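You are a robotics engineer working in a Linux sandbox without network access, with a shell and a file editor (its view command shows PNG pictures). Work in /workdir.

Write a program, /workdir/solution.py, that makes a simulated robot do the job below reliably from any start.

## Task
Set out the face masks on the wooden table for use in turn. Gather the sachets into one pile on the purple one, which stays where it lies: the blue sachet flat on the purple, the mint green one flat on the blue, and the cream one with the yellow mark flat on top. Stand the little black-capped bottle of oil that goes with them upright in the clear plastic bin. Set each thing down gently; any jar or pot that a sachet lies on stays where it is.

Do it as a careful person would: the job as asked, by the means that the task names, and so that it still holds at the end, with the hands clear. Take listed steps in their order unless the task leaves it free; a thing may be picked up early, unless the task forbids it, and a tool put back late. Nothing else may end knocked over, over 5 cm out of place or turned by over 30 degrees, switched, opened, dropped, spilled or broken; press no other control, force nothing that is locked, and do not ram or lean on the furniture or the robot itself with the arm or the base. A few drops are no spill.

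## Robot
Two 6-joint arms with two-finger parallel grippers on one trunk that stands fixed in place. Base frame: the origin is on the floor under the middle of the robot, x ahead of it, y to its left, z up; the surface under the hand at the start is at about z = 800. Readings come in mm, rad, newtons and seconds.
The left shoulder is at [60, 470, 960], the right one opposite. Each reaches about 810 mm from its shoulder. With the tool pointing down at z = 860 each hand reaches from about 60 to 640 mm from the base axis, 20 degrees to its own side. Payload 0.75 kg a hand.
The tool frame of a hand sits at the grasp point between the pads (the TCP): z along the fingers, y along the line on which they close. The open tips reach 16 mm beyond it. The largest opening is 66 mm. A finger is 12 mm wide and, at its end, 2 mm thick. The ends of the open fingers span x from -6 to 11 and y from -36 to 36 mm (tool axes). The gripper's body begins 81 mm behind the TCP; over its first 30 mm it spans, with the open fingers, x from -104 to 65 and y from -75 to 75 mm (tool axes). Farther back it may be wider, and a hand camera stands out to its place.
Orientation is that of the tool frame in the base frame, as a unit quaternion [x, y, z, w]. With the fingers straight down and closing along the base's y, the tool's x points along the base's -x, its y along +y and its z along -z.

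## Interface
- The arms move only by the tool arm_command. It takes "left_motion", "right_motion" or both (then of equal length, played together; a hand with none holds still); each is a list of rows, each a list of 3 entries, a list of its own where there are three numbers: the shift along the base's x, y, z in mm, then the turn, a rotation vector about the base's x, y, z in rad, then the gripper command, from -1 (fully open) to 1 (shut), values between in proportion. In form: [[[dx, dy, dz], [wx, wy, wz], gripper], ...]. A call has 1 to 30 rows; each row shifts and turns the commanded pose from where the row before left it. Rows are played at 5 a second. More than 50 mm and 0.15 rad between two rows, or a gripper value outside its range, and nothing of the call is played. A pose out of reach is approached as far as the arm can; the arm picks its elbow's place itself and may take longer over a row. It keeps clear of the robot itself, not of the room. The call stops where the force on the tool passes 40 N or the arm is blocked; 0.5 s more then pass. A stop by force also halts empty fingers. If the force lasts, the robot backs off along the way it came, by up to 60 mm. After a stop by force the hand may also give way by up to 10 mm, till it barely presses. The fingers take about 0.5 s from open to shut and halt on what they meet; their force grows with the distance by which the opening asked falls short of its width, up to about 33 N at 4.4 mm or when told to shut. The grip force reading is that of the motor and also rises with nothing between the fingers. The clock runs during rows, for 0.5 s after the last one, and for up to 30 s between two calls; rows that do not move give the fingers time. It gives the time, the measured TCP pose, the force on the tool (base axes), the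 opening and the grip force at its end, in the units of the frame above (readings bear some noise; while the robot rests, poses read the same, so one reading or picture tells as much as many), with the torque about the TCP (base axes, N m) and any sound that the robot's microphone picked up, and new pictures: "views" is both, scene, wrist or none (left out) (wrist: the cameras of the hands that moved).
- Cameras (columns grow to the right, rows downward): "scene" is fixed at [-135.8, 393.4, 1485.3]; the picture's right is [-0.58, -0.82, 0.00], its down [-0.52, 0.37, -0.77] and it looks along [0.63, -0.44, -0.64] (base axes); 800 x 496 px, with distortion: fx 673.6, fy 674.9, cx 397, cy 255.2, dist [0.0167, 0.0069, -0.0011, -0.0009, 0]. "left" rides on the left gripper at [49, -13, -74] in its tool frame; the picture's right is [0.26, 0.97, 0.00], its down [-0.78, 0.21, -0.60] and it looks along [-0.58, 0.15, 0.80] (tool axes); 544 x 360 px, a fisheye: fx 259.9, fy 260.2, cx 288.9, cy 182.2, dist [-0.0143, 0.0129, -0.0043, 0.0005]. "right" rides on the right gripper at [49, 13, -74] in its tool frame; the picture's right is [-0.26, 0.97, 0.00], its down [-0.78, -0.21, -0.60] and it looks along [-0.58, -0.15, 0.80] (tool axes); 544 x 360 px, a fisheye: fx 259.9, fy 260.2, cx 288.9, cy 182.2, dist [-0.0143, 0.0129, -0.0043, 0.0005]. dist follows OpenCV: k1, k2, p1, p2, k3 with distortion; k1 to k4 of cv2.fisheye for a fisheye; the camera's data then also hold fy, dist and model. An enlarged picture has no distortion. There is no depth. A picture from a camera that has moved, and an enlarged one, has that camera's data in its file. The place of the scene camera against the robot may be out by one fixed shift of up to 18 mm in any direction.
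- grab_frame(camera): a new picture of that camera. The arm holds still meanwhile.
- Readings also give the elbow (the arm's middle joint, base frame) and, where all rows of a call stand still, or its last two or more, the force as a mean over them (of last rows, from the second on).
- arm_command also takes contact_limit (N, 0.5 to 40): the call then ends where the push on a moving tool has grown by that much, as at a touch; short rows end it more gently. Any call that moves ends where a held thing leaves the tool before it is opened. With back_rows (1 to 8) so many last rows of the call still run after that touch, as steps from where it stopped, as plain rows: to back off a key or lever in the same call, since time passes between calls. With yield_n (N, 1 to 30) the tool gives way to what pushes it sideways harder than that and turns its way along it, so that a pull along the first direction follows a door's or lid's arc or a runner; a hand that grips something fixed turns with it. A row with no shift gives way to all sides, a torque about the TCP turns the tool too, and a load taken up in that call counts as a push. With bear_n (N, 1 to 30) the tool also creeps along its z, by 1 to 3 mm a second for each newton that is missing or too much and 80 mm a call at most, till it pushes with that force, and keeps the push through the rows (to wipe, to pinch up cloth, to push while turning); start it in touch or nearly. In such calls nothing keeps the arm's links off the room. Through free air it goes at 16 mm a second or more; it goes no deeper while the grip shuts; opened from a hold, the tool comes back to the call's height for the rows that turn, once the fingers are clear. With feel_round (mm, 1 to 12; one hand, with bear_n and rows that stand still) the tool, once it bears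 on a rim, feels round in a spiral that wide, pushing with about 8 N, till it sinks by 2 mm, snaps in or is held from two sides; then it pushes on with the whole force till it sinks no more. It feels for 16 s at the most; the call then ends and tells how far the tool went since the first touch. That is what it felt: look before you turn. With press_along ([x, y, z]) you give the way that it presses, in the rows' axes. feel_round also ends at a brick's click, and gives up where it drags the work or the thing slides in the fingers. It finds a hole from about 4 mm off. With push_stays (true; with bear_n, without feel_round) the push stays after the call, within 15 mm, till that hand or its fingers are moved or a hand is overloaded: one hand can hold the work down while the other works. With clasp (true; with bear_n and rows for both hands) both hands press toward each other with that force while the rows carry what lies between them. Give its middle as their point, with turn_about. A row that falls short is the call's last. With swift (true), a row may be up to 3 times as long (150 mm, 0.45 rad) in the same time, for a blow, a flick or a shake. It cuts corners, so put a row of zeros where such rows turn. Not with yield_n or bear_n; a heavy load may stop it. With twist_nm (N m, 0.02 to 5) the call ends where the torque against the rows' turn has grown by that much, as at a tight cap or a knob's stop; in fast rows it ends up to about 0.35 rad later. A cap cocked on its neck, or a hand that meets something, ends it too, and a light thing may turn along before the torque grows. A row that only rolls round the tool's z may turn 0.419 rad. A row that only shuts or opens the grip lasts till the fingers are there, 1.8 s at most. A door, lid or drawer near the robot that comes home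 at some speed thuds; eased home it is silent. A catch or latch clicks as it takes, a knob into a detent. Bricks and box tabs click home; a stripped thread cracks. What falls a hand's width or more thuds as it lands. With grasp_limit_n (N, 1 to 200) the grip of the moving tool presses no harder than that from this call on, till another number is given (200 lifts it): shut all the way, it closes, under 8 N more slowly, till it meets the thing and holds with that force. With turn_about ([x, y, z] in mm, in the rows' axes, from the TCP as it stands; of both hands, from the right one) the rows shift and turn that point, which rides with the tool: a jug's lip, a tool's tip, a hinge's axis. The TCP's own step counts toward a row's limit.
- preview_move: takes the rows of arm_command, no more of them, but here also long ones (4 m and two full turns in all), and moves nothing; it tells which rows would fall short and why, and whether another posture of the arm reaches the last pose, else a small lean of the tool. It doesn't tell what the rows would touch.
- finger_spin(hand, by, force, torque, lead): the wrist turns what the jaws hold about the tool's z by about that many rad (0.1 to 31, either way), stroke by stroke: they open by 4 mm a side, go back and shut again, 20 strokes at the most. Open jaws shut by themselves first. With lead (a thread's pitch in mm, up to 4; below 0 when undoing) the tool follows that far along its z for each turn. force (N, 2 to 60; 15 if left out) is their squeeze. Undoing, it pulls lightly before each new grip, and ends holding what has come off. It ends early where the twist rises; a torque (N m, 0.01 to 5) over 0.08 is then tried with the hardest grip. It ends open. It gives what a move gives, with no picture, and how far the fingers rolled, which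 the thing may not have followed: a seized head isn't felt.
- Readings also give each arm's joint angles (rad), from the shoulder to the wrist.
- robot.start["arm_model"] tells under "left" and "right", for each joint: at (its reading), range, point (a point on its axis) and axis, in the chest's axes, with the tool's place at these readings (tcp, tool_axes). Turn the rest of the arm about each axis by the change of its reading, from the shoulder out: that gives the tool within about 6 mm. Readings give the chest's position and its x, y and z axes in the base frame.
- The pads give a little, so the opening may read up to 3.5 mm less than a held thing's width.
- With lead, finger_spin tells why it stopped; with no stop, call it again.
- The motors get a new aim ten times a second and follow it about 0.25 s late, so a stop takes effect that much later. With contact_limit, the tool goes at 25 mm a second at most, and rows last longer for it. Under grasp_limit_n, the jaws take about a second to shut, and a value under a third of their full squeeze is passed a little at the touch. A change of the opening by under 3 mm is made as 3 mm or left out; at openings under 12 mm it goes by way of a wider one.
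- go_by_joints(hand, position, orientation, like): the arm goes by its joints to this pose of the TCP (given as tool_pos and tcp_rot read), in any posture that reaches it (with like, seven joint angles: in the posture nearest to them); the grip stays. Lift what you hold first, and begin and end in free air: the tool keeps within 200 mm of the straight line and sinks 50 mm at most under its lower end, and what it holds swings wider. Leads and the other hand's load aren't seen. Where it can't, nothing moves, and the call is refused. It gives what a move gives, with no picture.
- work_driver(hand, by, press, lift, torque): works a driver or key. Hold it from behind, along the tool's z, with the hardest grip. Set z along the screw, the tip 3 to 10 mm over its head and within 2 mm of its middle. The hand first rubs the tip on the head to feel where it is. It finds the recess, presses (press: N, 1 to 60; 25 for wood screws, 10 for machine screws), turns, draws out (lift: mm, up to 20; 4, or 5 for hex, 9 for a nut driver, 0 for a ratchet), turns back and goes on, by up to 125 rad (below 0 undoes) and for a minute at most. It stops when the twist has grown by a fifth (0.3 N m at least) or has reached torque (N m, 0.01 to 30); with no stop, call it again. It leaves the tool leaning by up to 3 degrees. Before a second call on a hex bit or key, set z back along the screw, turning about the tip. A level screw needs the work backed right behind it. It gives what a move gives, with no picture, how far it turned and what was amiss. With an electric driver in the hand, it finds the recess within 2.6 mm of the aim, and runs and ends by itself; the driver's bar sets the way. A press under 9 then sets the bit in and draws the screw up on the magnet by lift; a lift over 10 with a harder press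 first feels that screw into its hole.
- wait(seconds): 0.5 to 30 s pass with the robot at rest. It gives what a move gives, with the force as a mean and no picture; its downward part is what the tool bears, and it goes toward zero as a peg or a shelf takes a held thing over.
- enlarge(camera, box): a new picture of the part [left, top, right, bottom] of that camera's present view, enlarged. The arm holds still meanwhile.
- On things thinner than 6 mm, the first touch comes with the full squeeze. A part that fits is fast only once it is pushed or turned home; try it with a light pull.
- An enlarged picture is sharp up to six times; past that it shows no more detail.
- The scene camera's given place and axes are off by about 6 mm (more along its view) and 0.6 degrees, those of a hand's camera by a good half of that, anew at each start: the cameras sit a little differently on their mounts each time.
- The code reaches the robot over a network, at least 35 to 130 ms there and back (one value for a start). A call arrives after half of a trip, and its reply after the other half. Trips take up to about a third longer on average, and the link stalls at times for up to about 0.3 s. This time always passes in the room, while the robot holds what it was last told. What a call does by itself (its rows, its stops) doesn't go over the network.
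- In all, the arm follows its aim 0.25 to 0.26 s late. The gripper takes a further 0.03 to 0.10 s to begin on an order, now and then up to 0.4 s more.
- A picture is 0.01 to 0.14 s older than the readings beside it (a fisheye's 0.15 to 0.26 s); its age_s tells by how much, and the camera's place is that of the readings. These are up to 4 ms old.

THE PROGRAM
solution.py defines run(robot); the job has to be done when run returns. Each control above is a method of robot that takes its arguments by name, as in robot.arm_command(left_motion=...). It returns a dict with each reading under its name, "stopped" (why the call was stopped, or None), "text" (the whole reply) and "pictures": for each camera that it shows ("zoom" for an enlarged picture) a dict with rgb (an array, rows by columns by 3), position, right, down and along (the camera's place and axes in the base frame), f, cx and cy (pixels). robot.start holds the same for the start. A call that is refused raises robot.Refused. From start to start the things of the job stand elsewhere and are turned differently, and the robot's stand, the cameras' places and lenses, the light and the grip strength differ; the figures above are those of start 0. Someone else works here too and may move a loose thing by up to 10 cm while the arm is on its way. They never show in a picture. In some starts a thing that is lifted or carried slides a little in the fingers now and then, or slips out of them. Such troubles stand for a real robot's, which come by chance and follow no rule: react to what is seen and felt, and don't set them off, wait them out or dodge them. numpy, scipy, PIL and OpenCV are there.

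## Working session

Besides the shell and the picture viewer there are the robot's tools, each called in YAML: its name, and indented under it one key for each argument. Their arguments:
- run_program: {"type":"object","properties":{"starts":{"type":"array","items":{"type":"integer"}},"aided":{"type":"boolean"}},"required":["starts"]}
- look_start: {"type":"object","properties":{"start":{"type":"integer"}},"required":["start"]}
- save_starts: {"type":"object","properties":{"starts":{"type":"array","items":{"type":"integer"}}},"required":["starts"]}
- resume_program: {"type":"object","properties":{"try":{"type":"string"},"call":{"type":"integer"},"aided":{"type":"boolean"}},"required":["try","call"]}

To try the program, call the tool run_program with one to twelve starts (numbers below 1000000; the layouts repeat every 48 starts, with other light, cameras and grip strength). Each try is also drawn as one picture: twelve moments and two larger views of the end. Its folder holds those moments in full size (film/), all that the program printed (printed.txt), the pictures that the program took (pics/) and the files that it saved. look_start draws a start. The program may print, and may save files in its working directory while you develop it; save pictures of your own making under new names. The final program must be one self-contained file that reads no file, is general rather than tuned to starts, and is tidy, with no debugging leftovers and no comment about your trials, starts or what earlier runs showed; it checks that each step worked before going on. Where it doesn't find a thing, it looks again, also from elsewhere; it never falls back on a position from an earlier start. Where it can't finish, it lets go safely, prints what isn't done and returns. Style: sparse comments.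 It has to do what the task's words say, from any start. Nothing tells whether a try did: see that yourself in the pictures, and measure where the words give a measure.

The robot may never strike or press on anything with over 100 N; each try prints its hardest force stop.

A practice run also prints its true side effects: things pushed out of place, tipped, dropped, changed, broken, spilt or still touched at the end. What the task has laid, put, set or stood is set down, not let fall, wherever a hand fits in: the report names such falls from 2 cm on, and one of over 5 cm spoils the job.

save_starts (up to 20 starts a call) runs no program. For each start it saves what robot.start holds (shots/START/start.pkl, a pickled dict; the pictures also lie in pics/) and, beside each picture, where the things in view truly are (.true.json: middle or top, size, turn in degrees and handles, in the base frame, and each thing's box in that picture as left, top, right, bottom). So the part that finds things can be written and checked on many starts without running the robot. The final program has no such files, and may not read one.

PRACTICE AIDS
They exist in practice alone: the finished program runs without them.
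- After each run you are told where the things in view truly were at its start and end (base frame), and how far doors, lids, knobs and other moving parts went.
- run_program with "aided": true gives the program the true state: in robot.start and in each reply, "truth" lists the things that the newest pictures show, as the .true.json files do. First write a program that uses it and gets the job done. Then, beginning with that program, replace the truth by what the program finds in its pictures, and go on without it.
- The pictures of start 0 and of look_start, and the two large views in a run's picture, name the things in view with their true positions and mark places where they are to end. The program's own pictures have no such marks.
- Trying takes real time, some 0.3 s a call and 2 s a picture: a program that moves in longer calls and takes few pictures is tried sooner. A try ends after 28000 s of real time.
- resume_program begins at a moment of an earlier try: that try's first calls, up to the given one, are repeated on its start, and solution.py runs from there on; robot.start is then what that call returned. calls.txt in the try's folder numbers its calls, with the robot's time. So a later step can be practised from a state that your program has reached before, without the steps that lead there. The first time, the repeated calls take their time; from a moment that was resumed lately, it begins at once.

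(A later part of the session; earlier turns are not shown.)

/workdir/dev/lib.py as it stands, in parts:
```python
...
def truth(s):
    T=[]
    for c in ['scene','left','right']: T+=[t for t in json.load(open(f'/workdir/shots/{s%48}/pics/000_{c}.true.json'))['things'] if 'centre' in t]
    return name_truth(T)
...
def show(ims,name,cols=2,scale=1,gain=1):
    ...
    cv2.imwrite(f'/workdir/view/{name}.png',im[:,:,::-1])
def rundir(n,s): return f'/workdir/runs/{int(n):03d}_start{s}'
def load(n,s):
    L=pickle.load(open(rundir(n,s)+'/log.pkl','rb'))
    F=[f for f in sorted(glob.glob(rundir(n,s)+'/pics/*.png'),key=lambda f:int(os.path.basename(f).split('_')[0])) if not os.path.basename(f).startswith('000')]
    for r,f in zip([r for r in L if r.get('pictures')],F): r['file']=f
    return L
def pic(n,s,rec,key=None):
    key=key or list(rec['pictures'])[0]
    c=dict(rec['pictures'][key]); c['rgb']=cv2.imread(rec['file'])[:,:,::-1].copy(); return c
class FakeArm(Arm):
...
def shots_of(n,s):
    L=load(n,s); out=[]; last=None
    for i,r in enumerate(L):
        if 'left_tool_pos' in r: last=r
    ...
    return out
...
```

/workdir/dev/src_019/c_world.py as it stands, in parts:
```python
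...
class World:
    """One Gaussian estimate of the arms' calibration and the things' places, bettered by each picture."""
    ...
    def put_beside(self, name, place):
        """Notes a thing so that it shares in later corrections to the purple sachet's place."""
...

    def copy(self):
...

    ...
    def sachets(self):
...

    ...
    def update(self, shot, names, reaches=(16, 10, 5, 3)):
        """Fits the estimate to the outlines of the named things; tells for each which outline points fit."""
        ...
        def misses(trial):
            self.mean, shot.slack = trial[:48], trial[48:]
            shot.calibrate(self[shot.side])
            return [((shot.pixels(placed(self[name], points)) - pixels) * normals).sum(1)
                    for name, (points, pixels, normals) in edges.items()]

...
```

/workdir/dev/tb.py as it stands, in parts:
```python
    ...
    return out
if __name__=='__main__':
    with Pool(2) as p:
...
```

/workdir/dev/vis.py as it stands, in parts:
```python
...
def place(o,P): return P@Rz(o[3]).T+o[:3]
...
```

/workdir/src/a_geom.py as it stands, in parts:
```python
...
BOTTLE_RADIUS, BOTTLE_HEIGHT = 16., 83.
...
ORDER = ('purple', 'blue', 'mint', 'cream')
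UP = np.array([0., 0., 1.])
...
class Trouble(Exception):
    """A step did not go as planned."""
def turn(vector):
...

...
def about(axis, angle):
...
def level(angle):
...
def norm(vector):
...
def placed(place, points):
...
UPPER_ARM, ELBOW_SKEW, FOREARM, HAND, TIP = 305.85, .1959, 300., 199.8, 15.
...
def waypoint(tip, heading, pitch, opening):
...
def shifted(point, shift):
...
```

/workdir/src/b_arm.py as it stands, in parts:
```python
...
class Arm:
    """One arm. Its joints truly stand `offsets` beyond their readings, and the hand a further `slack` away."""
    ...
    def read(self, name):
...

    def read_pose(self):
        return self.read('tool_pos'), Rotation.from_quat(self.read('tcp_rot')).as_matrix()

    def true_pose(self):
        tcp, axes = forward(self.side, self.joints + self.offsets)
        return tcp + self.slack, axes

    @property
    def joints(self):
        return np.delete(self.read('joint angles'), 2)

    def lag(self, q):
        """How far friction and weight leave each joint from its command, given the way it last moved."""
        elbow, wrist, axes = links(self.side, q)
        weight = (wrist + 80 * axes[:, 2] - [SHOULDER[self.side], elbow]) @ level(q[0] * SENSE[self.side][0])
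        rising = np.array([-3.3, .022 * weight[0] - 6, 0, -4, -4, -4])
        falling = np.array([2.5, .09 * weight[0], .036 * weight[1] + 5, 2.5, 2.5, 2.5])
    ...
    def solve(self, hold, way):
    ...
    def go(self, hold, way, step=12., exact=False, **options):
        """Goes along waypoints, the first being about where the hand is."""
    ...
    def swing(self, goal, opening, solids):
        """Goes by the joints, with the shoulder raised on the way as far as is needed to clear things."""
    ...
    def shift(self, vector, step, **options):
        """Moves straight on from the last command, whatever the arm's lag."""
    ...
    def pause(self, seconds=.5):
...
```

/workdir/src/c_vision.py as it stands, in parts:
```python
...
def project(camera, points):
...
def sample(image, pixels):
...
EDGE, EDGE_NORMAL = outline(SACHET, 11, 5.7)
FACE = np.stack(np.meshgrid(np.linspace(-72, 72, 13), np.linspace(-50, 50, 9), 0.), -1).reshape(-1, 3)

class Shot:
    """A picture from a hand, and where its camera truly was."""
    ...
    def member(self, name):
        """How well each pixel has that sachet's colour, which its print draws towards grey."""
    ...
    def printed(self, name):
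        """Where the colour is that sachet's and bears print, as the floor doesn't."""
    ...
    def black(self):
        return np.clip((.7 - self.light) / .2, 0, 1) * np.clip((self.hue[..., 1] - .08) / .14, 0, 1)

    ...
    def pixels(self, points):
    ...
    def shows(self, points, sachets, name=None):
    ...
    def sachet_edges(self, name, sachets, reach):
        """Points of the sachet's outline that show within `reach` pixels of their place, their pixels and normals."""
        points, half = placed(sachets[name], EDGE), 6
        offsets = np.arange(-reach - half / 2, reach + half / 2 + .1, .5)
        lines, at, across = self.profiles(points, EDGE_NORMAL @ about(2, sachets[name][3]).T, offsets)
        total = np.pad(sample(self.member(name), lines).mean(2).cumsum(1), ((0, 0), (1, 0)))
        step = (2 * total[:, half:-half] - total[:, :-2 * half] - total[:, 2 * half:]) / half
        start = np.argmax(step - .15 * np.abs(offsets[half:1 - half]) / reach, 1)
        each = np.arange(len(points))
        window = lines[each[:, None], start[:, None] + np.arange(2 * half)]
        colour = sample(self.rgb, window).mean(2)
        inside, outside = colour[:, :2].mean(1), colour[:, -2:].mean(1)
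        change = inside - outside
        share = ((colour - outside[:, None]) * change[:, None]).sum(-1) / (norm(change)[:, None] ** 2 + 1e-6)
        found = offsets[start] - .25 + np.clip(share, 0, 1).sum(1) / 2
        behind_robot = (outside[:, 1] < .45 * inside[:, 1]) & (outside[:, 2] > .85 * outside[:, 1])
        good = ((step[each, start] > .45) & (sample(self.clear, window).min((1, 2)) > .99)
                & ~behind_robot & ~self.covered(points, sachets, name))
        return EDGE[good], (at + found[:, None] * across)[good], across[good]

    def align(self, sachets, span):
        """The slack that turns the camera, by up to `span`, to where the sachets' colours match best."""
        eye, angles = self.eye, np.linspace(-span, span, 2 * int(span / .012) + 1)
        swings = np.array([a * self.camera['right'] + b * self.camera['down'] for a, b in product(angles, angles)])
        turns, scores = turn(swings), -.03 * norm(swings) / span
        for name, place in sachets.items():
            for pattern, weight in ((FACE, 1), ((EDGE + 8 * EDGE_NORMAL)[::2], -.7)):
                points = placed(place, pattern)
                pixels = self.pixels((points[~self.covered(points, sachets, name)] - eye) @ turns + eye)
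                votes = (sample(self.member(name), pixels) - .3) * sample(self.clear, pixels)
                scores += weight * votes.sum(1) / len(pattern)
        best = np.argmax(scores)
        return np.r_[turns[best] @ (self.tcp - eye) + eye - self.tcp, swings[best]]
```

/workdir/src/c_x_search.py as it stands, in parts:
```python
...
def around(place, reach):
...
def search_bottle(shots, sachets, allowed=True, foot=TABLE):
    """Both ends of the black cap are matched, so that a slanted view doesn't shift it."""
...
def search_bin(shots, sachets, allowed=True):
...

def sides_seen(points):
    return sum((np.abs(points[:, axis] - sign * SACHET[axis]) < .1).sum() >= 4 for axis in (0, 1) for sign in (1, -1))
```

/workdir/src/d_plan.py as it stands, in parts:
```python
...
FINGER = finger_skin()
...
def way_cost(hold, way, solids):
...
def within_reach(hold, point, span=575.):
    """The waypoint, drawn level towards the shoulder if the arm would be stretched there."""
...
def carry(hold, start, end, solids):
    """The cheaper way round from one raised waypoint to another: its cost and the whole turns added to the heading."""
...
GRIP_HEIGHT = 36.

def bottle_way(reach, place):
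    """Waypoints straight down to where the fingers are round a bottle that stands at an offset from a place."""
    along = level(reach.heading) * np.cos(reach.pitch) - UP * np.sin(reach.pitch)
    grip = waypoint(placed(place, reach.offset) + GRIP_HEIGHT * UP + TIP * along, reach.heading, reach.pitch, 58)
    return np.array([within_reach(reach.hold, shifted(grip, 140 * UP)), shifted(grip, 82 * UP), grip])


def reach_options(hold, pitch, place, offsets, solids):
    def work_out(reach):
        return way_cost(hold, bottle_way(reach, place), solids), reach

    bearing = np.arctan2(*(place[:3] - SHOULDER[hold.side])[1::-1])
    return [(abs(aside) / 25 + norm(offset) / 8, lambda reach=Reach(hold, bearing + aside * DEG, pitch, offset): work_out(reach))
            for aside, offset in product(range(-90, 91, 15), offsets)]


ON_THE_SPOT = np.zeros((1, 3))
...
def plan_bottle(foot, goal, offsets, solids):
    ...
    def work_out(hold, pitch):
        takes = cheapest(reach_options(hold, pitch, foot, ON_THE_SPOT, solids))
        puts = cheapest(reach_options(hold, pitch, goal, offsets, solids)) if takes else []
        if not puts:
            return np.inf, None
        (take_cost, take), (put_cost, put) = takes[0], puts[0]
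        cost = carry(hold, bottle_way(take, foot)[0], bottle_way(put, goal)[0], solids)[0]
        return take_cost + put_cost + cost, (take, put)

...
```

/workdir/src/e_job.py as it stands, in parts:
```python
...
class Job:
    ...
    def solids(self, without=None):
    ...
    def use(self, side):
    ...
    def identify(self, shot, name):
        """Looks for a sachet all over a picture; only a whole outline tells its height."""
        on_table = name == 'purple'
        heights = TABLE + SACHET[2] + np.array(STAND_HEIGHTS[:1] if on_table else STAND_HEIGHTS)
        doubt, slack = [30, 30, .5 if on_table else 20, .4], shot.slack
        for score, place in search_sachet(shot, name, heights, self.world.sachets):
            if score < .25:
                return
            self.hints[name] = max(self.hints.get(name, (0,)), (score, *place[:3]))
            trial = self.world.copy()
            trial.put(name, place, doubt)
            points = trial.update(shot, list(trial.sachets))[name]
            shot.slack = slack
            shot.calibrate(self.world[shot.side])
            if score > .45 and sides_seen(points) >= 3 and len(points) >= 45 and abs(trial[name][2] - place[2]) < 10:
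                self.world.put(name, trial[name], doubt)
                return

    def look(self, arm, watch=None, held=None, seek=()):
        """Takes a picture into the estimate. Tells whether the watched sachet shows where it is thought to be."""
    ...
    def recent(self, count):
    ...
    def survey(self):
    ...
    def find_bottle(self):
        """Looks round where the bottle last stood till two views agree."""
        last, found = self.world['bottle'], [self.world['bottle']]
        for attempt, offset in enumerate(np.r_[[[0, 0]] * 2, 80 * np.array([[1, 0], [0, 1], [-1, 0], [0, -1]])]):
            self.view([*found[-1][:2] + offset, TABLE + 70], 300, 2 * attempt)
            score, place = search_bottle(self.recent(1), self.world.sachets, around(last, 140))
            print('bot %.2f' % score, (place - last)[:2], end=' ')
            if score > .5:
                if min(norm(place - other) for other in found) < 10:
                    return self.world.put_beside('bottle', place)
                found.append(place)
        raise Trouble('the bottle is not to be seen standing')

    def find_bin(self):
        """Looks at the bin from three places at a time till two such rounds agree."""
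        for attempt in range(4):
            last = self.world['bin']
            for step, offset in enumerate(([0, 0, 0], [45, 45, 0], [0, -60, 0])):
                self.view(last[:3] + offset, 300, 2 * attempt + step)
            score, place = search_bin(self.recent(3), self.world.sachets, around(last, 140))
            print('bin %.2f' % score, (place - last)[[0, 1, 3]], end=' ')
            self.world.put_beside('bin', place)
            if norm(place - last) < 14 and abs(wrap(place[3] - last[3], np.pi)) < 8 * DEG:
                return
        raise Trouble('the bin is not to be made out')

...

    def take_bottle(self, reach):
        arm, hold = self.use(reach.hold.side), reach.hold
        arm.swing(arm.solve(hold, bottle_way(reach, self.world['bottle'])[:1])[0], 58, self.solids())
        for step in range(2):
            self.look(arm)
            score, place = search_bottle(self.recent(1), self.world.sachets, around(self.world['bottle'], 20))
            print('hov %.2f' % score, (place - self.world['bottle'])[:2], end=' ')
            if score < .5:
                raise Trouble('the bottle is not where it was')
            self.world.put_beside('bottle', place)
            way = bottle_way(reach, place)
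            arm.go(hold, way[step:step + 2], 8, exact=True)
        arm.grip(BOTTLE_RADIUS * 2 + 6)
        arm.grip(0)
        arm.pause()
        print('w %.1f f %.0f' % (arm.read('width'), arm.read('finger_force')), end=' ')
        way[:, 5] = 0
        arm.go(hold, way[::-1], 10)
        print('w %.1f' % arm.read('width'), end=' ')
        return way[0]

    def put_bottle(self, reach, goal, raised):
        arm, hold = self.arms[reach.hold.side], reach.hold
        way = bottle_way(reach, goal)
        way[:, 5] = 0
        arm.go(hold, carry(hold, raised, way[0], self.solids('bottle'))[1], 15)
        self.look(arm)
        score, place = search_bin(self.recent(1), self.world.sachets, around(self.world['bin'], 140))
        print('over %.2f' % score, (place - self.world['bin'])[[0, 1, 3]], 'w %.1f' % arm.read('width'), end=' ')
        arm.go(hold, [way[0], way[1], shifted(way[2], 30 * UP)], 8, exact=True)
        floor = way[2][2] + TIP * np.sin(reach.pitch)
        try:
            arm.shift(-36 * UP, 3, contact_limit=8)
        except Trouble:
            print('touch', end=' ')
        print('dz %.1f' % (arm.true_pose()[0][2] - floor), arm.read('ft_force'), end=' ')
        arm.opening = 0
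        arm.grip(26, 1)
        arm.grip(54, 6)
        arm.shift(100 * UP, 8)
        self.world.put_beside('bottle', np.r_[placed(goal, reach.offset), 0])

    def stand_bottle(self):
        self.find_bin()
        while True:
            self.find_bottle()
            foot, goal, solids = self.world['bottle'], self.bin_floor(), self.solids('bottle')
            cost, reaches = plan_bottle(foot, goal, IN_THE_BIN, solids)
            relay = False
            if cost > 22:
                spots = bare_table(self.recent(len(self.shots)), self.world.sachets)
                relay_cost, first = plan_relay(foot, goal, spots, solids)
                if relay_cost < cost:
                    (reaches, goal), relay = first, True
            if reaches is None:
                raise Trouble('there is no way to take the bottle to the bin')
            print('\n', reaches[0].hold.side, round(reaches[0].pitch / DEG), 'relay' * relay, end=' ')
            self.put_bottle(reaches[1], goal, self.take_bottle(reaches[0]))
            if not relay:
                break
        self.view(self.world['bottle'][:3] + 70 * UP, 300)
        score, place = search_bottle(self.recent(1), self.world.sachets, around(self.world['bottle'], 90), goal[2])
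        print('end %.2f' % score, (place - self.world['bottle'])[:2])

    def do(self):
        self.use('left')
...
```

View /workdir/view/a.png

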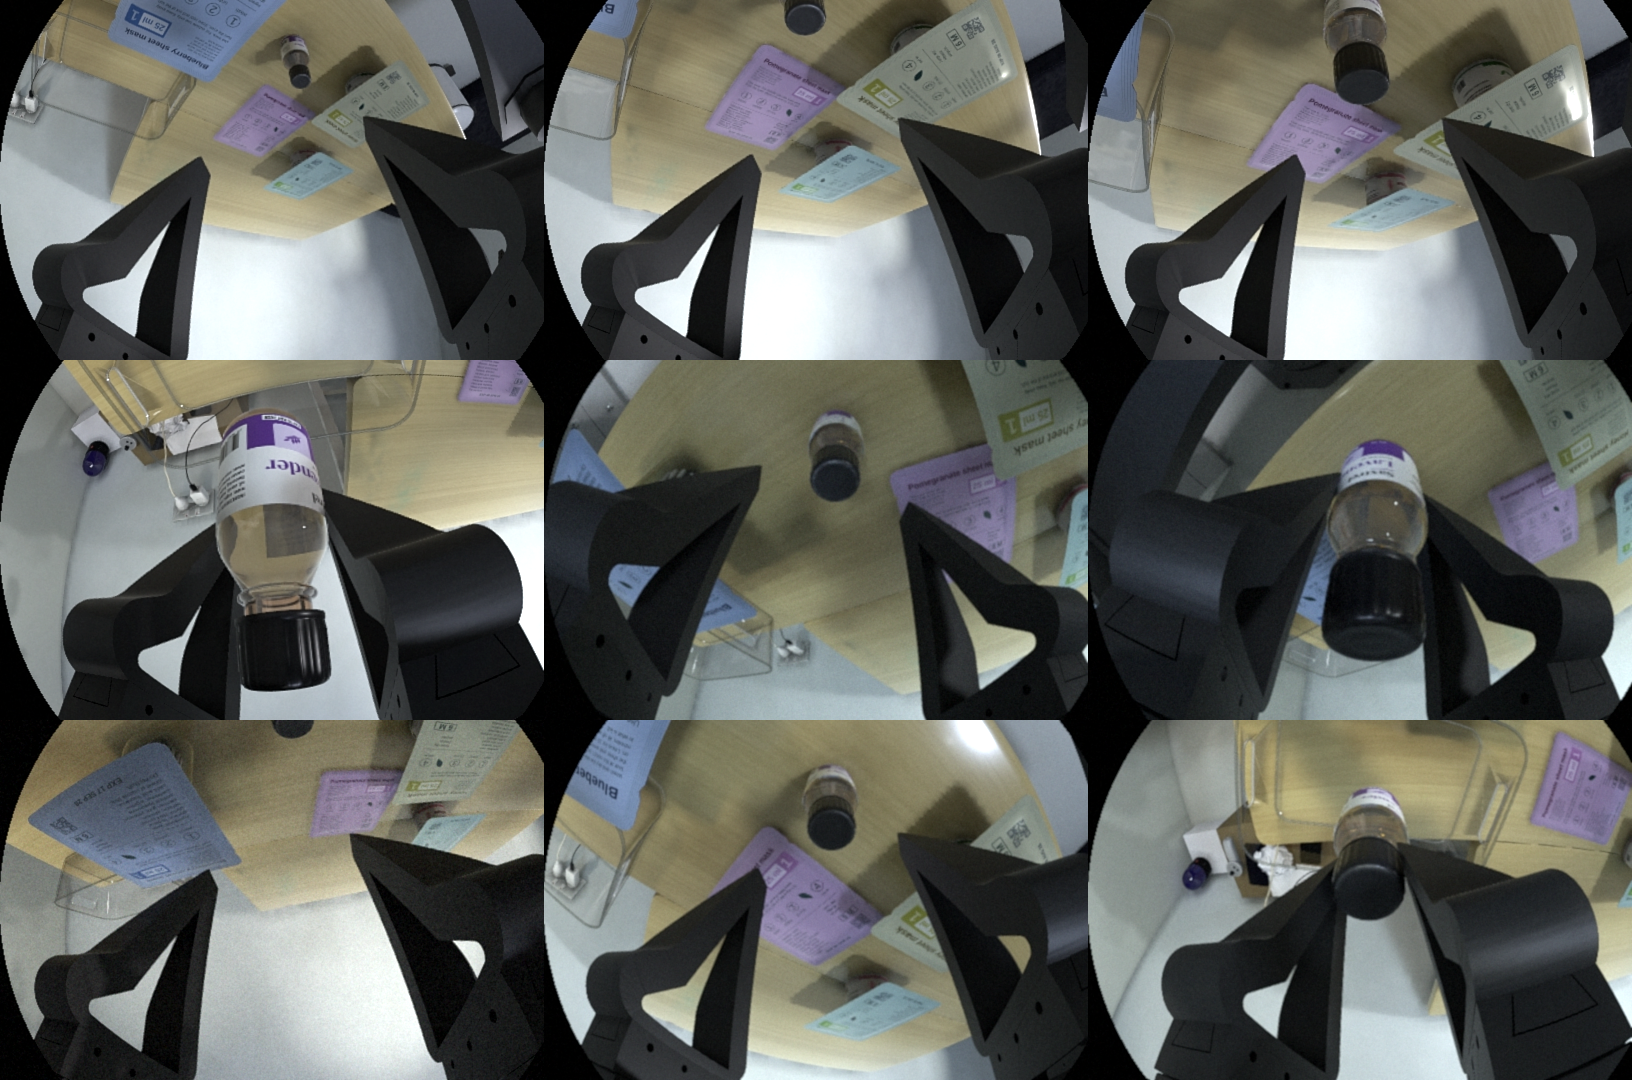

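```bash
cd /workdir; cat > /tmp/v.py <<'E'
exec(open('/workdir/dev/lib.py').read())
ims=[]
def ring(c,r,z): return np.array([[c[0]+r*np.cos(a),c[1]+r*np.sin(a),z] for a in np.linspace(0,7,40)])
for n,s in ((20,2),(20,12),(20,6)):
    S=shots_of(n,s); side='left' if s==6 else 'right'; w=World()
    for r,last,nx in S:
        sd=list(r['pictures'])[0]
        if r['n']<28 or last[sd+'_width']>34: continue
        c=pic(n,s,r); im=c['rgb'].copy(); tcp=np.array(last[sd+'_tool_pos']); R=Rotation.from_quat(last[sd+'_tcp_rot']).as_matrix()
        for rad,z in ((12,47),(12,29),(16,15),(16,-36)):
            cv2.polylines(im,[project(c,ring(tcp,rad,tcp[2]+z)).astype(np.int32)],False,(255,0,0))
        for sg in(1,-1):
            for p in project(c,(FINGER[:6]+[0,last[sd+'_width']/2,0])*[1,sg,1]@R.T+tcp): cv2.circle(im,tuple(p.astype(int)),1,(0,255,0),-1)
        ims.append(im)
S=shots_of(20,2); r,last,nx=S[-3]; c=pic(20,2,r); sh=Shot(c,FakeArm('right',last)); ims.append(sh.black()*255/1.3); ims.append(sh.light*100)
show(ims,'a',3,1,1.3)
E
python /tmp/v.py
```

```text
(no output)
```

View /workdir/view/a.png

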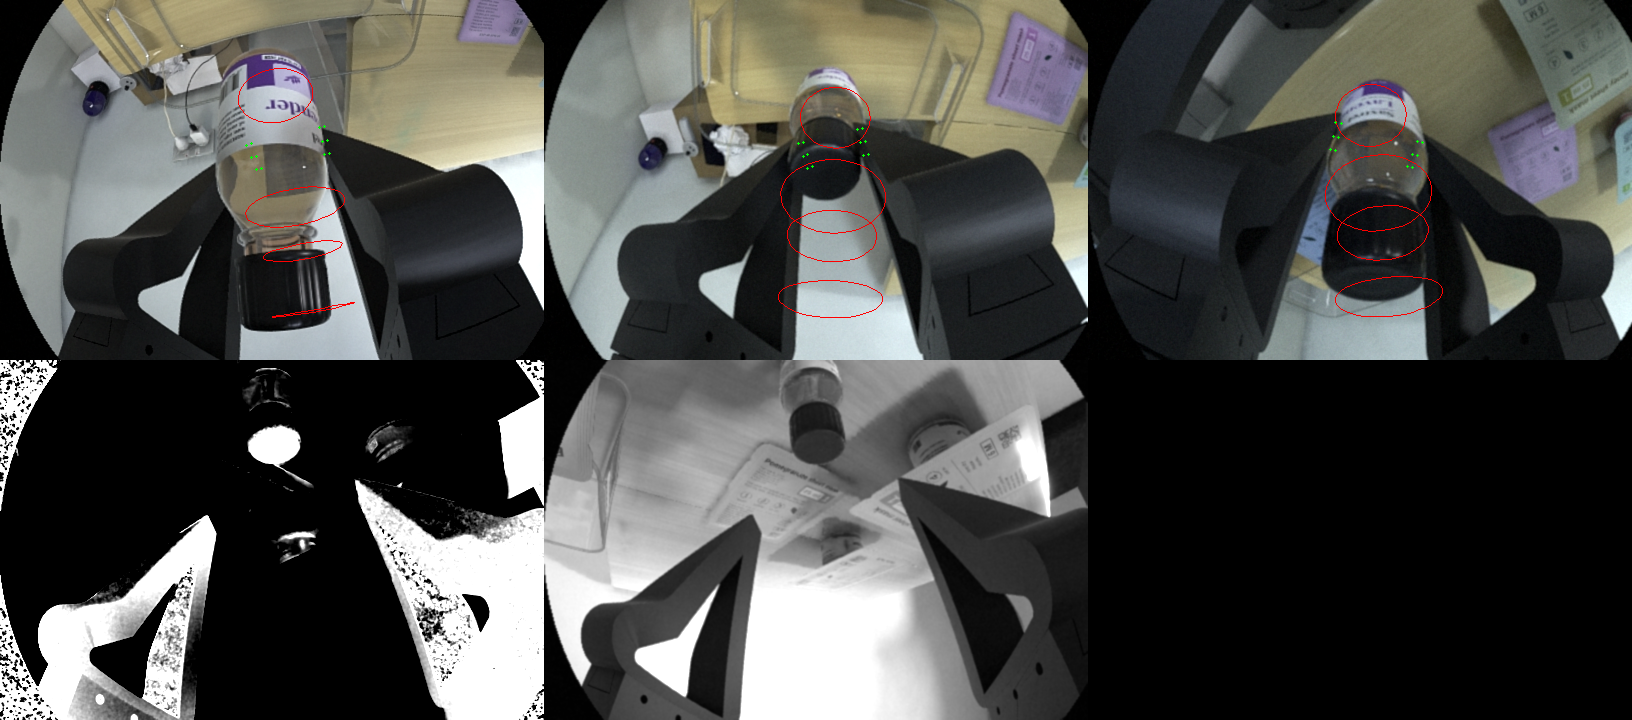

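```bash
cd /workdir; cat >> dev/lib.py <<'E'
def replay(n,s):
    job=Job.__new__(Job); job.world,job.shots,job.hints,job.stands,job.piled=World(),[],{},{},['purple']
    for r,last,nx in shots_of(n,s):
        sd=list(r['pictures'])[0]; arm=FakeArm(sd,last); arm.shoot=lambda: Shot(pic(n,s,r),arm)
        job.look(arm,seek=ORDER if len(job.shots)<7 else ())
        yield job,job.shots[-1],r
E
cat > /tmp/v.py <<'E'
exec(open('/workdir/dev/lib.py').read())
old=Shot.black
def new(self): return np.maximum(old(self),np.clip((.42-self.light)/.1,0,1))
for n,s in ((20,2),(20,12),(20,6),(20,10),(20,43),(20,14)):
    T=truth(s)
    for job,sh,r in replay(n,s):
        if len(job.world.sachets)<3 or len(job.shots)<6: continue
        off=np.mean([job.world[k]-T[k] for k in job.world.sachets],0)[:2]; b=T['bottle'].copy(); b[:2]+=off
        if not sh.shows(np.r_[b[:2],880][None],job.world.sachets)[0]: continue
        d=b[:3]+[0,0,40]-sh.eye; u=d[:2]/norm(d[:2]); o='%d %d d%d a%d'%(s,r['n'],norm(d),np.degrees(np.arctan2(norm(d[:2]),-d[2])))
        for f in (old,new):
            Shot.black=f; sc,p=search_bottle([sh],job.world.sachets,around(b,140)); e=(p-b)[:2]
            o+=' | %.2f %+.1f %+.1f'%(sc,e@u,e@[-u[1],u[0]])
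        print(o)
E
python /tmp/v.py
```

```text
2 22 d332 a47 | 0.58 +41.7 +9.2 | 0.65 +26.6 +7.5
2 25 d299 a60 | 0.48 +25.2 +12.7 | 0.65 +25.2 +12.7
2 28 d409 a48 | 0.56 +38.5 +11.7 | 0.66 +26.0 +11.3
2 31 d284 a37 | 0.63 +19.9 +25.7 | 0.77 +14.5 +24.2
2 34 d149 a26 | 0.70 +5.9 +30.9 | 0.73 +5.0 +28.6
2 38 d103 a40 | 0.59 +13.5 +32.9 | 0.80 +0.3 +28.0
2 56 d355 a43 | 0.49 +47.3 -65.3 | 0.49 +47.3 -65.3
12 22 d330 a41 | 0.59 +38.8 +3.2 | 0.65 +36.4 +3.6
12 25 d297 a49 | 0.58 +46.8 -43.9 | 0.65 +36.4 +13.1
12 28 d401 a42 | 0.60 +38.1 +7.5 | 0.66 +38.1 +7.5
12 31 d282 a23 | 0.76 +18.0 +39.4 | 0.84 +13.0 +36.8
12 34 d181 a22 | 0.77 +2.6 +43.0 | 0.83 -0.5 +41.2
12 37 d122 a24 | 0.81 -12.9 +41.1 | 0.84 -15.1 +38.4
12 56 d353 a41 | 0.61 +66.6 -49.9 | 0.61 +66.6 -49.9
6 22 d431 a58 | 0.43 -0.3 -0.0 | 0.61 -0.3 -0.0
6 25 d403 a61 | 0.48 -23.6 -54.3 | 0.59 -0.1 +0.3
6 32 d291 a14 | 0.88 -3.1 -1.5 | 0.88 -3.1 -1.5
6 35 d175 a18 | 0.86 +0.5 -0.7 | 0.86 +0.5 -0.7
6 38 d119 a27 | 0.82 +2.7 +0.8 | 0.82 +2.7 +0.8
6 46 d208 a38 | 0.43 -76.0 -35.6 | 0.43 -134.6 -30.6
6 56 d311 a25 | 0.90 -74.7 -45.4 | 0.90 -74.7 -45.4
6 60 d217 a55 | 0.45 -78.0 -3.5 | 0.45 -78.0 -3.5
10 22 d412 a62 | 0.49 +2.5 +3.5 | 0.60 +0.2 +0.9
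10 25 d376 a66 | 0.46 -5.9 +3.7 | 0.63 -3.4 +1.3
10 28 d476 a55 | 0.52 +7.1 +1.3 | 0.60 -0.4 +1.2
10 32 d292 a15 | 0.91 -0.5 -0.8 | 0.91 -0.5 -0.8
43 22 d354 a56 | 0.43 +20.4 +1.6 | 0.64 +0.4 +1.1
43 25 d357 a49 | 0.57 +15.4 +2.8 | 0.68 +0.3 +1.1
43 28 d399 a68 | 0.63 -1.9 +3.0 | 0.65 +0.6 +3.4
43 31 d287 a39 | 0.62 +5.0 +2.0 | 0.78 -0.5 +1.2
14 22 d355 a50 | 0.57 +12.7 +12.8 | 0.62 +0.2 +12.7
14 25 d330 a63 | 0.50 -1.5 +13.0 | 0.62 -4.0 +12.7
14 28 d434 a50 | 0.57 +1.8 +13.1 | 0.66 -0.7 +12.9
14 31 d304 a41 | 0.64 -1.2 +11.3 | 0.76 -6.8 +10.5
```

```bash
cd /workdir; cat > /tmp/v.py <<'E'
exec(open('/workdir/dev/lib.py').read())
for n,s in ((20,2),(20,12),(20,14)):
    T=truth(s)
    for job,sh,r in replay(n,s):
        if len(job.shots) in(5,9): print(s,{k:(job.world[k]-T[k])[:3].round(0) for k in job.world.sachets},T['purple'])
E
python /tmp/v.py
```

```text
2 {'purple': array([ 6., -6., -0.]), 'blue': array([  38., -115.,  -91.]), 'mint': array([ 6., -5., -1.]), 'cream': array([ 5., -4.,  0.])} [552.   138.   802.5    3.16]
2 {'purple': array([ 8., -1., -0.]), 'blue': array([  42., -112.,  -95.]), 'mint': array([ 7.,  0., -1.]), 'cream': array([ 7., -0.,  0.])} [552.   138.   802.5    3.16]
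12 {'purple': array([11., -6., -0.]), 'blue': array([  44., -153., -105.]), 'mint': array([14., -6.,  0.]), 'cream': array([12., -3.,  1.])} [520.    44.   802.5    4.61]
12 {'purple': array([12., -5., -0.]), 'blue': array([  45., -154., -108.]), 'mint': array([14., -6., -0.]), 'cream': array([12., -3.,  0.])} [520.    44.   802.5    4.61]
14 {'purple': array([14., -4., -0.]), 'blue': array([10., -1., -0.]), 'mint': array([16., -3.,  1.]), 'cream': array([57., -1.,  0.])} [556.   114.   802.5    2.09]
14 {'purple': array([14., -4., -0.]), 'blue': array([11., -2., -0.]), 'mint': array([16., -3.,  0.]), 'cream': array([58., -1., -0.])} [556.   114.   802.5    2.09]
```

```bash
cd /workdir; python - <<'E'
p='src/c_vision.py'; s=open(p).read()
s=s.replace('''        return np.clip((.7 - self.light) / .2, 0, 1) * np.clip((self.hue[..., 1] - .08) / .14, 0, 1)''','''        """Dark grey, or so dark that the hue is only that of the light."""
        grey = np.clip((.7 - self.light) / .2, 0, 1) * np.clip((self.hue[..., 1] - .08) / .14, 0, 1)
        return np.maximum(grey, np.clip((.42 - self.light) / .1, 0, 1))''')
s=s.replace('''"""Points of the sachet's outline that show within `reach` pixels of their place, their pixels and normals."""''','''"""Which points of the sachet's outline show within `reach` pixels of their place, their pixels and normals."""''')
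s=s.replace("return EDGE[good], (at","return np.flatnonzero(good), (at")
s=s.replace('''    def align(self''','''    def fill(self, name, sachets):
        """How much of a sachet's face should show, and how much of that has its colour."""
        points = placed(sachets[name], FACE)
        shown = self.shows(points, sachets, name)
        return shown.mean(), sample(self.member(name), self.pixels(points)) @ shown / max(shown.sum(), 1)

    def bounds(self, name, sachets, fitting, whole):
        """Whether a sachet ends where it is thought to; from a part of it, its height can't be told from its turn."""
        beyond = placed(sachets[name], EDGE + 12 * EDGE_NORMAL)
        shown = self.shows(beyond, sachets, name)
        fit, seen, spill = (np.bincount(SIDE, values) / np.bincount(SIDE) for values in (
            np.isin(np.arange(len(EDGE)), fitting), shown, shown * sample(self.printed(name), self.pixels(beyond))))
        return (len(fitting) >= 45 and (fit > .25).sum() >= 3 and spill.max() < .25
                and (not whole or ((fit > .25) | (seen > .6)).all()))

    def align(self''')
s=s.replace("FACE = np","SIDE = np.unique(EDGE_NORMAL, axis=0, return_inverse=True)[1].ravel()\nFACE = np")
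open(p,'w').write(s)
p='src/c_world.py'; s=open(p).read()
s=s.replace("placed(self[name], points))","placed(self[name], EDGE[found]))").replace("for name, (points, pixels, normals)","for name, (found, pixels, normals)")
open(p,'w').write(s)
p='src/c_x_search.py'; s=open(p).read()
s=s[:s.index('\n\ndef sides_seen')]
open(p,'w').write(s)
p='src/e_job.py'; s=open(p).read()
s=s.replace('''            points = trial.update(shot, list(trial.sachets))[name]
''','''            fitting = trial.update(shot, list(trial.sachets))[name]
            sure = score > .45 and abs(trial[name][2] - place[2]) < 10 and shot.bounds(name, trial.sachets, fitting, not on_table)
''')
s=s.replace("if score > .45 and sides_seen(points) >= 3 and len(points) >= 45 and abs(trial[name][2] - place[2]) < 10:","if sure:")
open(p,'w').write(s)
E
cat > dev/tsurvey.py <<'E'
exec(open('/workdir/dev/lib.py').read())
from multiprocessing import Pool
def one(d):
    n,s=int(d[:3]),int(d.split('start')[1]); T=truth(s); first={}; fills=[]
    try:
      for job,sh,r in replay(n,s):
        for k in job.world.sachets: first.setdefault(k,len(job.shots))
        W=job.world.sachets
        fills+=[f for a,f in (sh.fill(k,W) for k in W) if a>.3]
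        if len(job.shots)==5: break
    except Exception as e: return d+repr(e)
    E={k:(W[k]-T[k])[:3] for k in W}; m=np.median(list(E.values()),0)
    return '%s %s err %d minfill %.2f'%(d,''.join(str(first.get(k,'-')) for k in ORDER),max(norm(e-m) for e in E.values()),min(fills))
if __name__=='__main__':
    D=[d for d in sorted(os.listdir('/workdir/runs')) if int(d[:3])>=int(sys.argv[1]) and os.path.exists('/workdir/runs/'+d+'/log.pkl')]
    with Pool(2) as p:
        for o in p.imap(one,D): print(o,flush=True)
E
export OMP_NUM_THREADS=1 OPENBLAS_NUM_THREADS=1; time python dev/tsurvey.py 14
```

```text
014_start1 1311 err 1 minfill 0.66
014_start21 1311 err 4 minfill 0.87
014_start29 1321 err 1 minfill 0.84
014_start3 131- err 1 minfill 0.91
014_start35 2-1- err 2 minfill 0.78
014_start4 1321 err 2 minfill 0.90
015_start21 1311 err 3 minfill 0.88
015_start29 1321 err 1 minfill 0.83
015_start3 131- err 1 minfill 0.91
015_start4 1321 err 2 minfill 0.90
016_start0 1311 err 2 minfill 0.78
016_start10 1221 err 1 minfill 0.85
016_start21 1311 err 3 minfill 0.88
016_start22 1-1- err 1 minfill 0.81
016_start29 1321 err 2 minfill 0.84
016_start3 131- err 1 minfill 0.91
016_start4 1321 err 2 minfill 0.86
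017_start10 1221 err 1 minfill 0.85
017_start21 1311 err 3 minfill 0.88
018_start21 1311 err 3 minfill 0.88
019_start21 1311 err 3 minfill 0.88
019_start29 1321 err 1 minfill 0.83
020_start10 1221 err 1 minfill 0.85
020_start12 2411 err 6 minfill 0.91
020_start14 131- err 4 minfill 0.79
020_start2 1311 err 1 minfill 0.87
020_start43 1321 err 2 minfill 0.85
020_start6 1321 err 1 minfill 0.93
real	2m6.586s
user	4m2.786s
sys	0m5.756s
```

```bash
cd /workdir; cat > /tmp/v.py <<'E'
exec(open('/workdir/dev/lib.py').read())
b0=Shot.bounds
def bounds(self,name,sachets,fitting,whole):
    beyond = placed(sachets[name], EDGE + 12 * EDGE_NORMAL); shown = self.shows(beyond, sachets, name)
    v=[np.bincount(SIDE, values) / np.bincount(SIDE) for values in (np.isin(np.arange(len(EDGE)), fitting), shown, shown * sample(self.printed(name), self.pixels(beyond)))]
    r=b0(self,name,sachets,fitting,whole)
    if name in('cream','blue'): print('  ',name,(sachets[name]-T[name])[:3].round(),*v,r)
    return r
Shot.bounds=bounds
ims=[]
for n,s in ((16,3),(20,14),(16,22),(14,35)):
    T=truth(s)
    for job,sh,r in replay(n,s):
        print(s,len(job.shots))
        if len(job.shots) in (1,3,6): ims.append(sh.rgb)
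        if len(job.shots)==7 or len(job.world.sachets)==4: break
show(ims,'a',4,.75,1.3)
E
python /tmp/v.py
```

```text
   cream [5. 2. 3.] [0.   1.   0.67 1.  ] [0.   1.   0.62 1.  ] [0. 0. 0. 0.] False
3 1
3 2
   blue [9. 1. 2.] [1.   0.58 1.   0.76] [1.   0.54 1.   1.  ] [0. 0. 0. 0.] True
3 3
3 4
   cream [ 8. -3.  3.] [0.   0.67 0.71 0.47] [0.   1.   0.79 0.35] [0.   0.26 0.   0.  ] False
3 5
   cream [ 6. -0.  2.] [1. 1. 1. 1.] [1. 1. 1. 1.] [0. 0. 0. 0.] True
3 6
   cream [11.  7.  5.] [0.18 1.   0.79 1.  ] [0.   1.   0.79 1.  ] [0. 0. 0. 0.] False
14 1
   blue [13.  7. -0.] [0.   0.62 0.67 1.  ] [0.   0.62 0.62 1.  ] [0. 0. 0. 0.] False
14 2
   blue [20.  3.  2.] [1.   0.58 1.   1.  ] [1.   0.54 1.   1.  ] [0. 0. 0. 0.] True
14 3
   cream [ 301. -347.  -53.] [0.76 0.   0.92 0.  ] [1.   0.21 1.   0.59] [0.   0.21 0.   0.59] False
   cream [ 264. -367.    0.] [0.82 0.   0.96 0.  ] [1.   0.08 1.   0.41] [0.   0.08 0.   0.41] False
14 4
   cream [-10.  48. -43.] [0.12 0.12 0.83 0.53] [1.   0.25 1.   0.65] [0.05 0.1  0.   0.  ] False
14 5
   cream [ -5.  95. -53.] [0.53 0.12 0.   0.  ] [1.   0.08 0.   0.06] [0.34 0.02 0.   0.  ] False
14 6
14 7
   cream [ 5. -5.  3.] [0.   0.71 0.79 0.59] [0.53 0.88 0.88 0.53] [0.48 0.21 0.   0.  ] False
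   cream [ -98. -270.  -57.] [0.53 0.58 0.   0.  ] [0.88 0.71 1.   1.  ] [0.22 0.15 0.04 0.81] False
22 1
22 2
   blue [ -46. -105.  -97.] [0.24 0.   1.   0.82] [0.24 0.42 1.   1.  ] [0.   0.42 0.   0.  ] False
   blue [5. 1. 9.] [1.   0.12 0.71 0.  ] [1.   0.08 1.   0.  ] [0. 0. 0. 0.] False
22 3
   blue [-0. -7.  2.] [0.   0.71 0.71 1.  ] [0.35 0.67 1.   1.  ] [0.01 0.   0.   0.  ] False
22 4
   cream [ 2. -7.  2.] [0.   0.54 0.71 1.  ] [0.   0.88 0.79 1.  ] [0.   0.27 0.04 0.  ] False
22 5
   blue [ 0. -7.  4.] [0.   0.83 1.   1.  ] [1. 1. 1. 1.] [0. 0. 0. 0.] True
22 6
   cream [ 359. -256.  -53.] [0.94 0.   1.   0.  ] [1.   0.21 1.   0.  ] [0.   0.21 0.   0.  ] False
22 7
   blue [ -56. -153.  -95.] [0.   0.   0.   0.35] [0.41 0.17 0.08 1.  ] [0.   0.17 0.   0.  ] False
   blue [-35. -84. -40.] [0.   0.   0.   0.35] [0.18 0.   0.   1.  ] [0. 0. 0. 0.] False
   blue [-15. -37.   1.] [0.   0.   0.04 0.35] [0. 0. 0. 1.] [0. 0. 0. 0.] False
   cream [ 2. -4.  6.] [0.   0.88 0.54 1.  ] [0.  1.  0.5 1. ] [0.   0.07 0.   0.  ] False
35 1
35 2
   blue [  24. -109.  -98.] [0.   0.5  0.   0.76] [0.35 0.46 1.   1.  ] [0.   0.   0.92 0.  ] False
35 3
   cream [-19.  55. -61.] [0.35 0.17 0.04 0.  ] [1.   0.29 1.   0.  ] [0.26 0.08 0.92 0.  ] False
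   cream [-12. -17.  35.] [0.24 0.17 0.04 0.  ] [1.   0.17 1.   0.  ] [0.25 0.05 0.03 0.  ] False
35 4
35 5
   blue [-2. -7.  6.] [0.53 0.83 0.96 1.  ] [1. 1. 1. 1.] [0.11 0.   0.   0.  ] True
35 6
   cream [-3.  0.  5.] [0.12 0.5  0.96 1.  ] [1.   0.62 1.   1.  ] [0.   0.21 0.   0.  ] True
35 7
```

View /workdir/view/a.png

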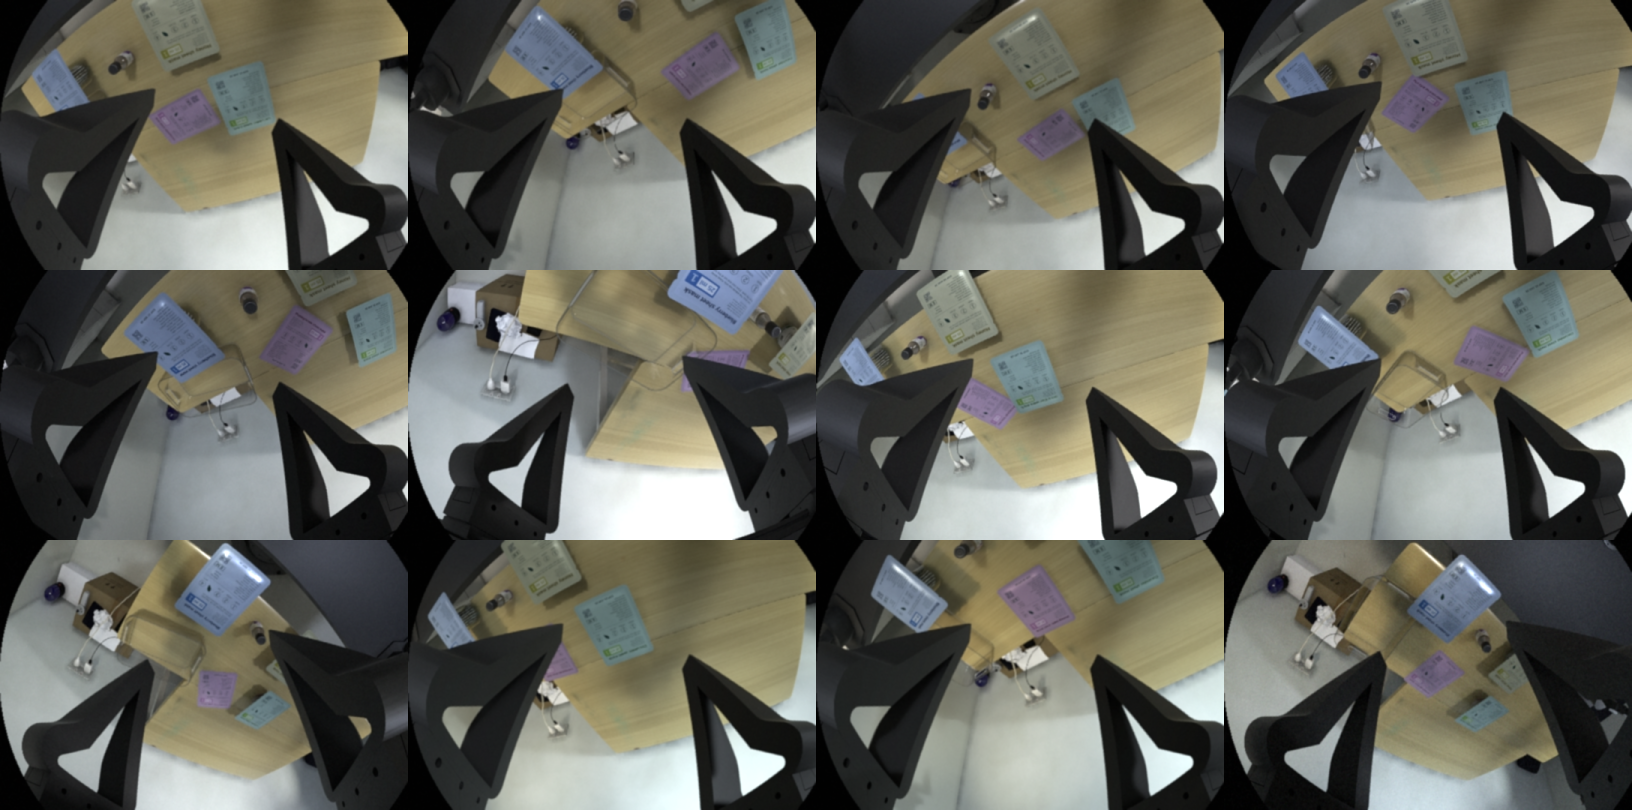

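```bash
cd /workdir; python - <<'E'
p='src/c_vision.py'; s=open(p).read()
s=s.replace("spill.max() < .25","spill.max() < .52")
open(p,'w').write(s)

p='src/d_plan.py'; s=open(p).read()
a=s.index("def bottle_way"); b=s.index("def reach_options")
s=s[:a]+'''def bottle_way(reach, place, slanted=False):
    """Waypoints down, or along the fingers, to where they are round a bottle standing at an offset from a place."""
    along = level(reach.heading) * np.cos(reach.pitch) - UP * np.sin(reach.pitch)
    grip = waypoint(placed(place, reach.offset) + GRIP_HEIGHT * UP + TIP * along, reach.heading, reach.pitch, 58)
    near, far = (-85 * along, 30 * UP - 140 * along) if slanted else (85 * UP, 150 * UP)
    return np.array([within_reach(reach.hold, shifted(grip, far)), shifted(grip, near), grip])


'''+s[b:]
s=s.replace('''def reach_options(hold, pitch, place, offsets, solids):
    def work_out(reach):
        return way_cost(hold, bottle_way(reach, place), solids), reach
''','''def reach_options(hold, pitch, place, offsets, solids, slanted):
    def work_out(reach):
        return way_cost(hold, np.r_[bottle_way(reach, place, slanted), bottle_way(reach, place)[1::-1]], solids), reach
''')
s=s.replace("foot, ON_THE_SPOT, solids))\n        puts","foot, ON_THE_SPOT, solids, True))\n        puts").replace("goal, offsets, solids)) if takes","goal, offsets, solids, False)) if takes")
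open(p,'w').write(s)

p='src/b_arm.py'; s=open(p).read()
s=s.replace('''    @property
    def joints''','''    def point(self, hold):
        """The waypoint at which the hand is."""
        tcp, axes = self.true_pose()
        _, across, along = (axes @ about(2, -hold.roll)).T
        heading = np.arctan2(-across[0], across[1])
        return waypoint(tcp + TIP * along, heading, np.arctan2(-along[2], along @ level(heading)), self.opening)

    @property
    def joints''')
open(p,'w').write(s)

p='src/e_job.py'; s=open(p).read()
a=s.index("    def take_bottle"); b=s.index("    def stand_bottle")
s=s[:a]+'''    def take_bottle(self, reach):
        arm, hold = self.use(reach.hold.side), reach.hold
        arm.swing(arm.solve(hold, bottle_way(reach, self.world['bottle'], True)[:1])[0], 58, self.solids())
        for step in range(2):
            self.look(arm)
            score, place = search_bottle(self.recent(1), self.world.sachets, around(self.world['bottle'], 20))
            print('hov %.2f' % score, (place - self.world['bottle'])[:2].round(), end=' ')
            if score < .6:
                raise Trouble('the bottle is not where it was')
            self.world.put_beside('bottle', place)
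            arm.go(hold, bottle_way(reach, place, True)[step:step + 2], 8, exact=True)
        arm.grip(BOTTLE_RADIUS * 2 + 6)
        arm.grip(0)
        arm.pause()
        print('w %.1f f %.0f' % (arm.read('width'), arm.read('finger_force')), end=' ')
        way = bottle_way(reach, place)[::-1]
        way[:, 5] = 0
        arm.go(hold, way, 10)

    def set_down(self, arm, hold, grip):
        """Lowers the bottle till it stands, however far it has slid in the fingers, and tells how far that is."""
        def height():
            return arm.point(hold)[2] - grip[2]

        try:
            arm.go(hold, [arm.point(hold), shifted(grip, -7 * UP)], 4, contact_limit=8)
        except Trouble:
            print('touch %.0f' % height(), end=' ')
        for _ in range(4):
            before, arm.opening = height(), 0
            if before < 5:
                break
            try:
                arm.shift(-min(before + 12, 40) * UP, 4, contact_limit=8)
            except Trouble:
                if before - height() < 3:
                    break
        arm.opening = 0
        print('dz %.0f' % height(), end=' ')
        return height()

    def put_bottle(self, reach, goal):
        arm, hold = self.arms[reach.hold.side], reach.hold
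        way = bottle_way(reach, goal)
        way[:, 5] = 0
        arm.go(hold, carry(hold, arm.point(hold), way[0], self.solids('bottle'))[1], 15)
        self.look(arm)
        score, place = search_bin(self.recent(1), self.world.sachets, around(self.world['bin'], 140))
        print('over %.2f' % score, (place - self.world['bin'])[[0, 1]].round(), end=' ')
        arm.go(hold, [way[0], way[1], shifted(way[2], 62 * UP)], 8)
        self.set_down(arm, hold, way[2])
        arm.grip(arm.read('width') + 2, 1)
        arm.grip(58, 6)
        arm.shift(120 * UP, 8)
        self.world.put_beside('bottle', np.r_[placed(goal, reach.offset), 0])

'''+s[b:]
s=s.replace("self.put_bottle(reaches[1], goal, self.take_bottle(reaches[0]))","self.take_bottle(reaches[0])\n            self.put_bottle(reaches[1], goal)")
s=s.replace("(place - last)[:2], end","(place - last)[:2].round(), end").replace("(place - last)[[0, 1, 3]]","(place - last)[:2].round()").replace("self.world['bottle'])[:2])\n\n    def do","self.world['bottle'])[:2].round())\n\n    def do")
open(p,'w').write(s)
E
cat > dev/only_bottle.py <<'E'


def _do(self):
    self.use('left'); self.survey()
    for i in range(2):
        try: return self.stand_bottle()
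        except Trouble as e:
            print('T:',e)
            if 'where it was' not in str(e): return
Job.do=_do
_play=Arm.play
def play(self,aims,openings,**o):
    if o or not(15<self.read('width')<33 and max(openings)==0): return _play(self,aims,openings,**o)
    for i in range(0,len(aims),2):
        w=self.read('width'); _play(self,aims[i:i+2],openings[i:i+2])
        if abs(self.read('width')-w)>.6: print('<w %.1f at z %.0f>'%(self.read('width'),self.read('tool_pos')[2]),end=' ')
Arm.play=play
E
dev/mk.sh dev/only_bottle.py
```

```text
(no output)
```

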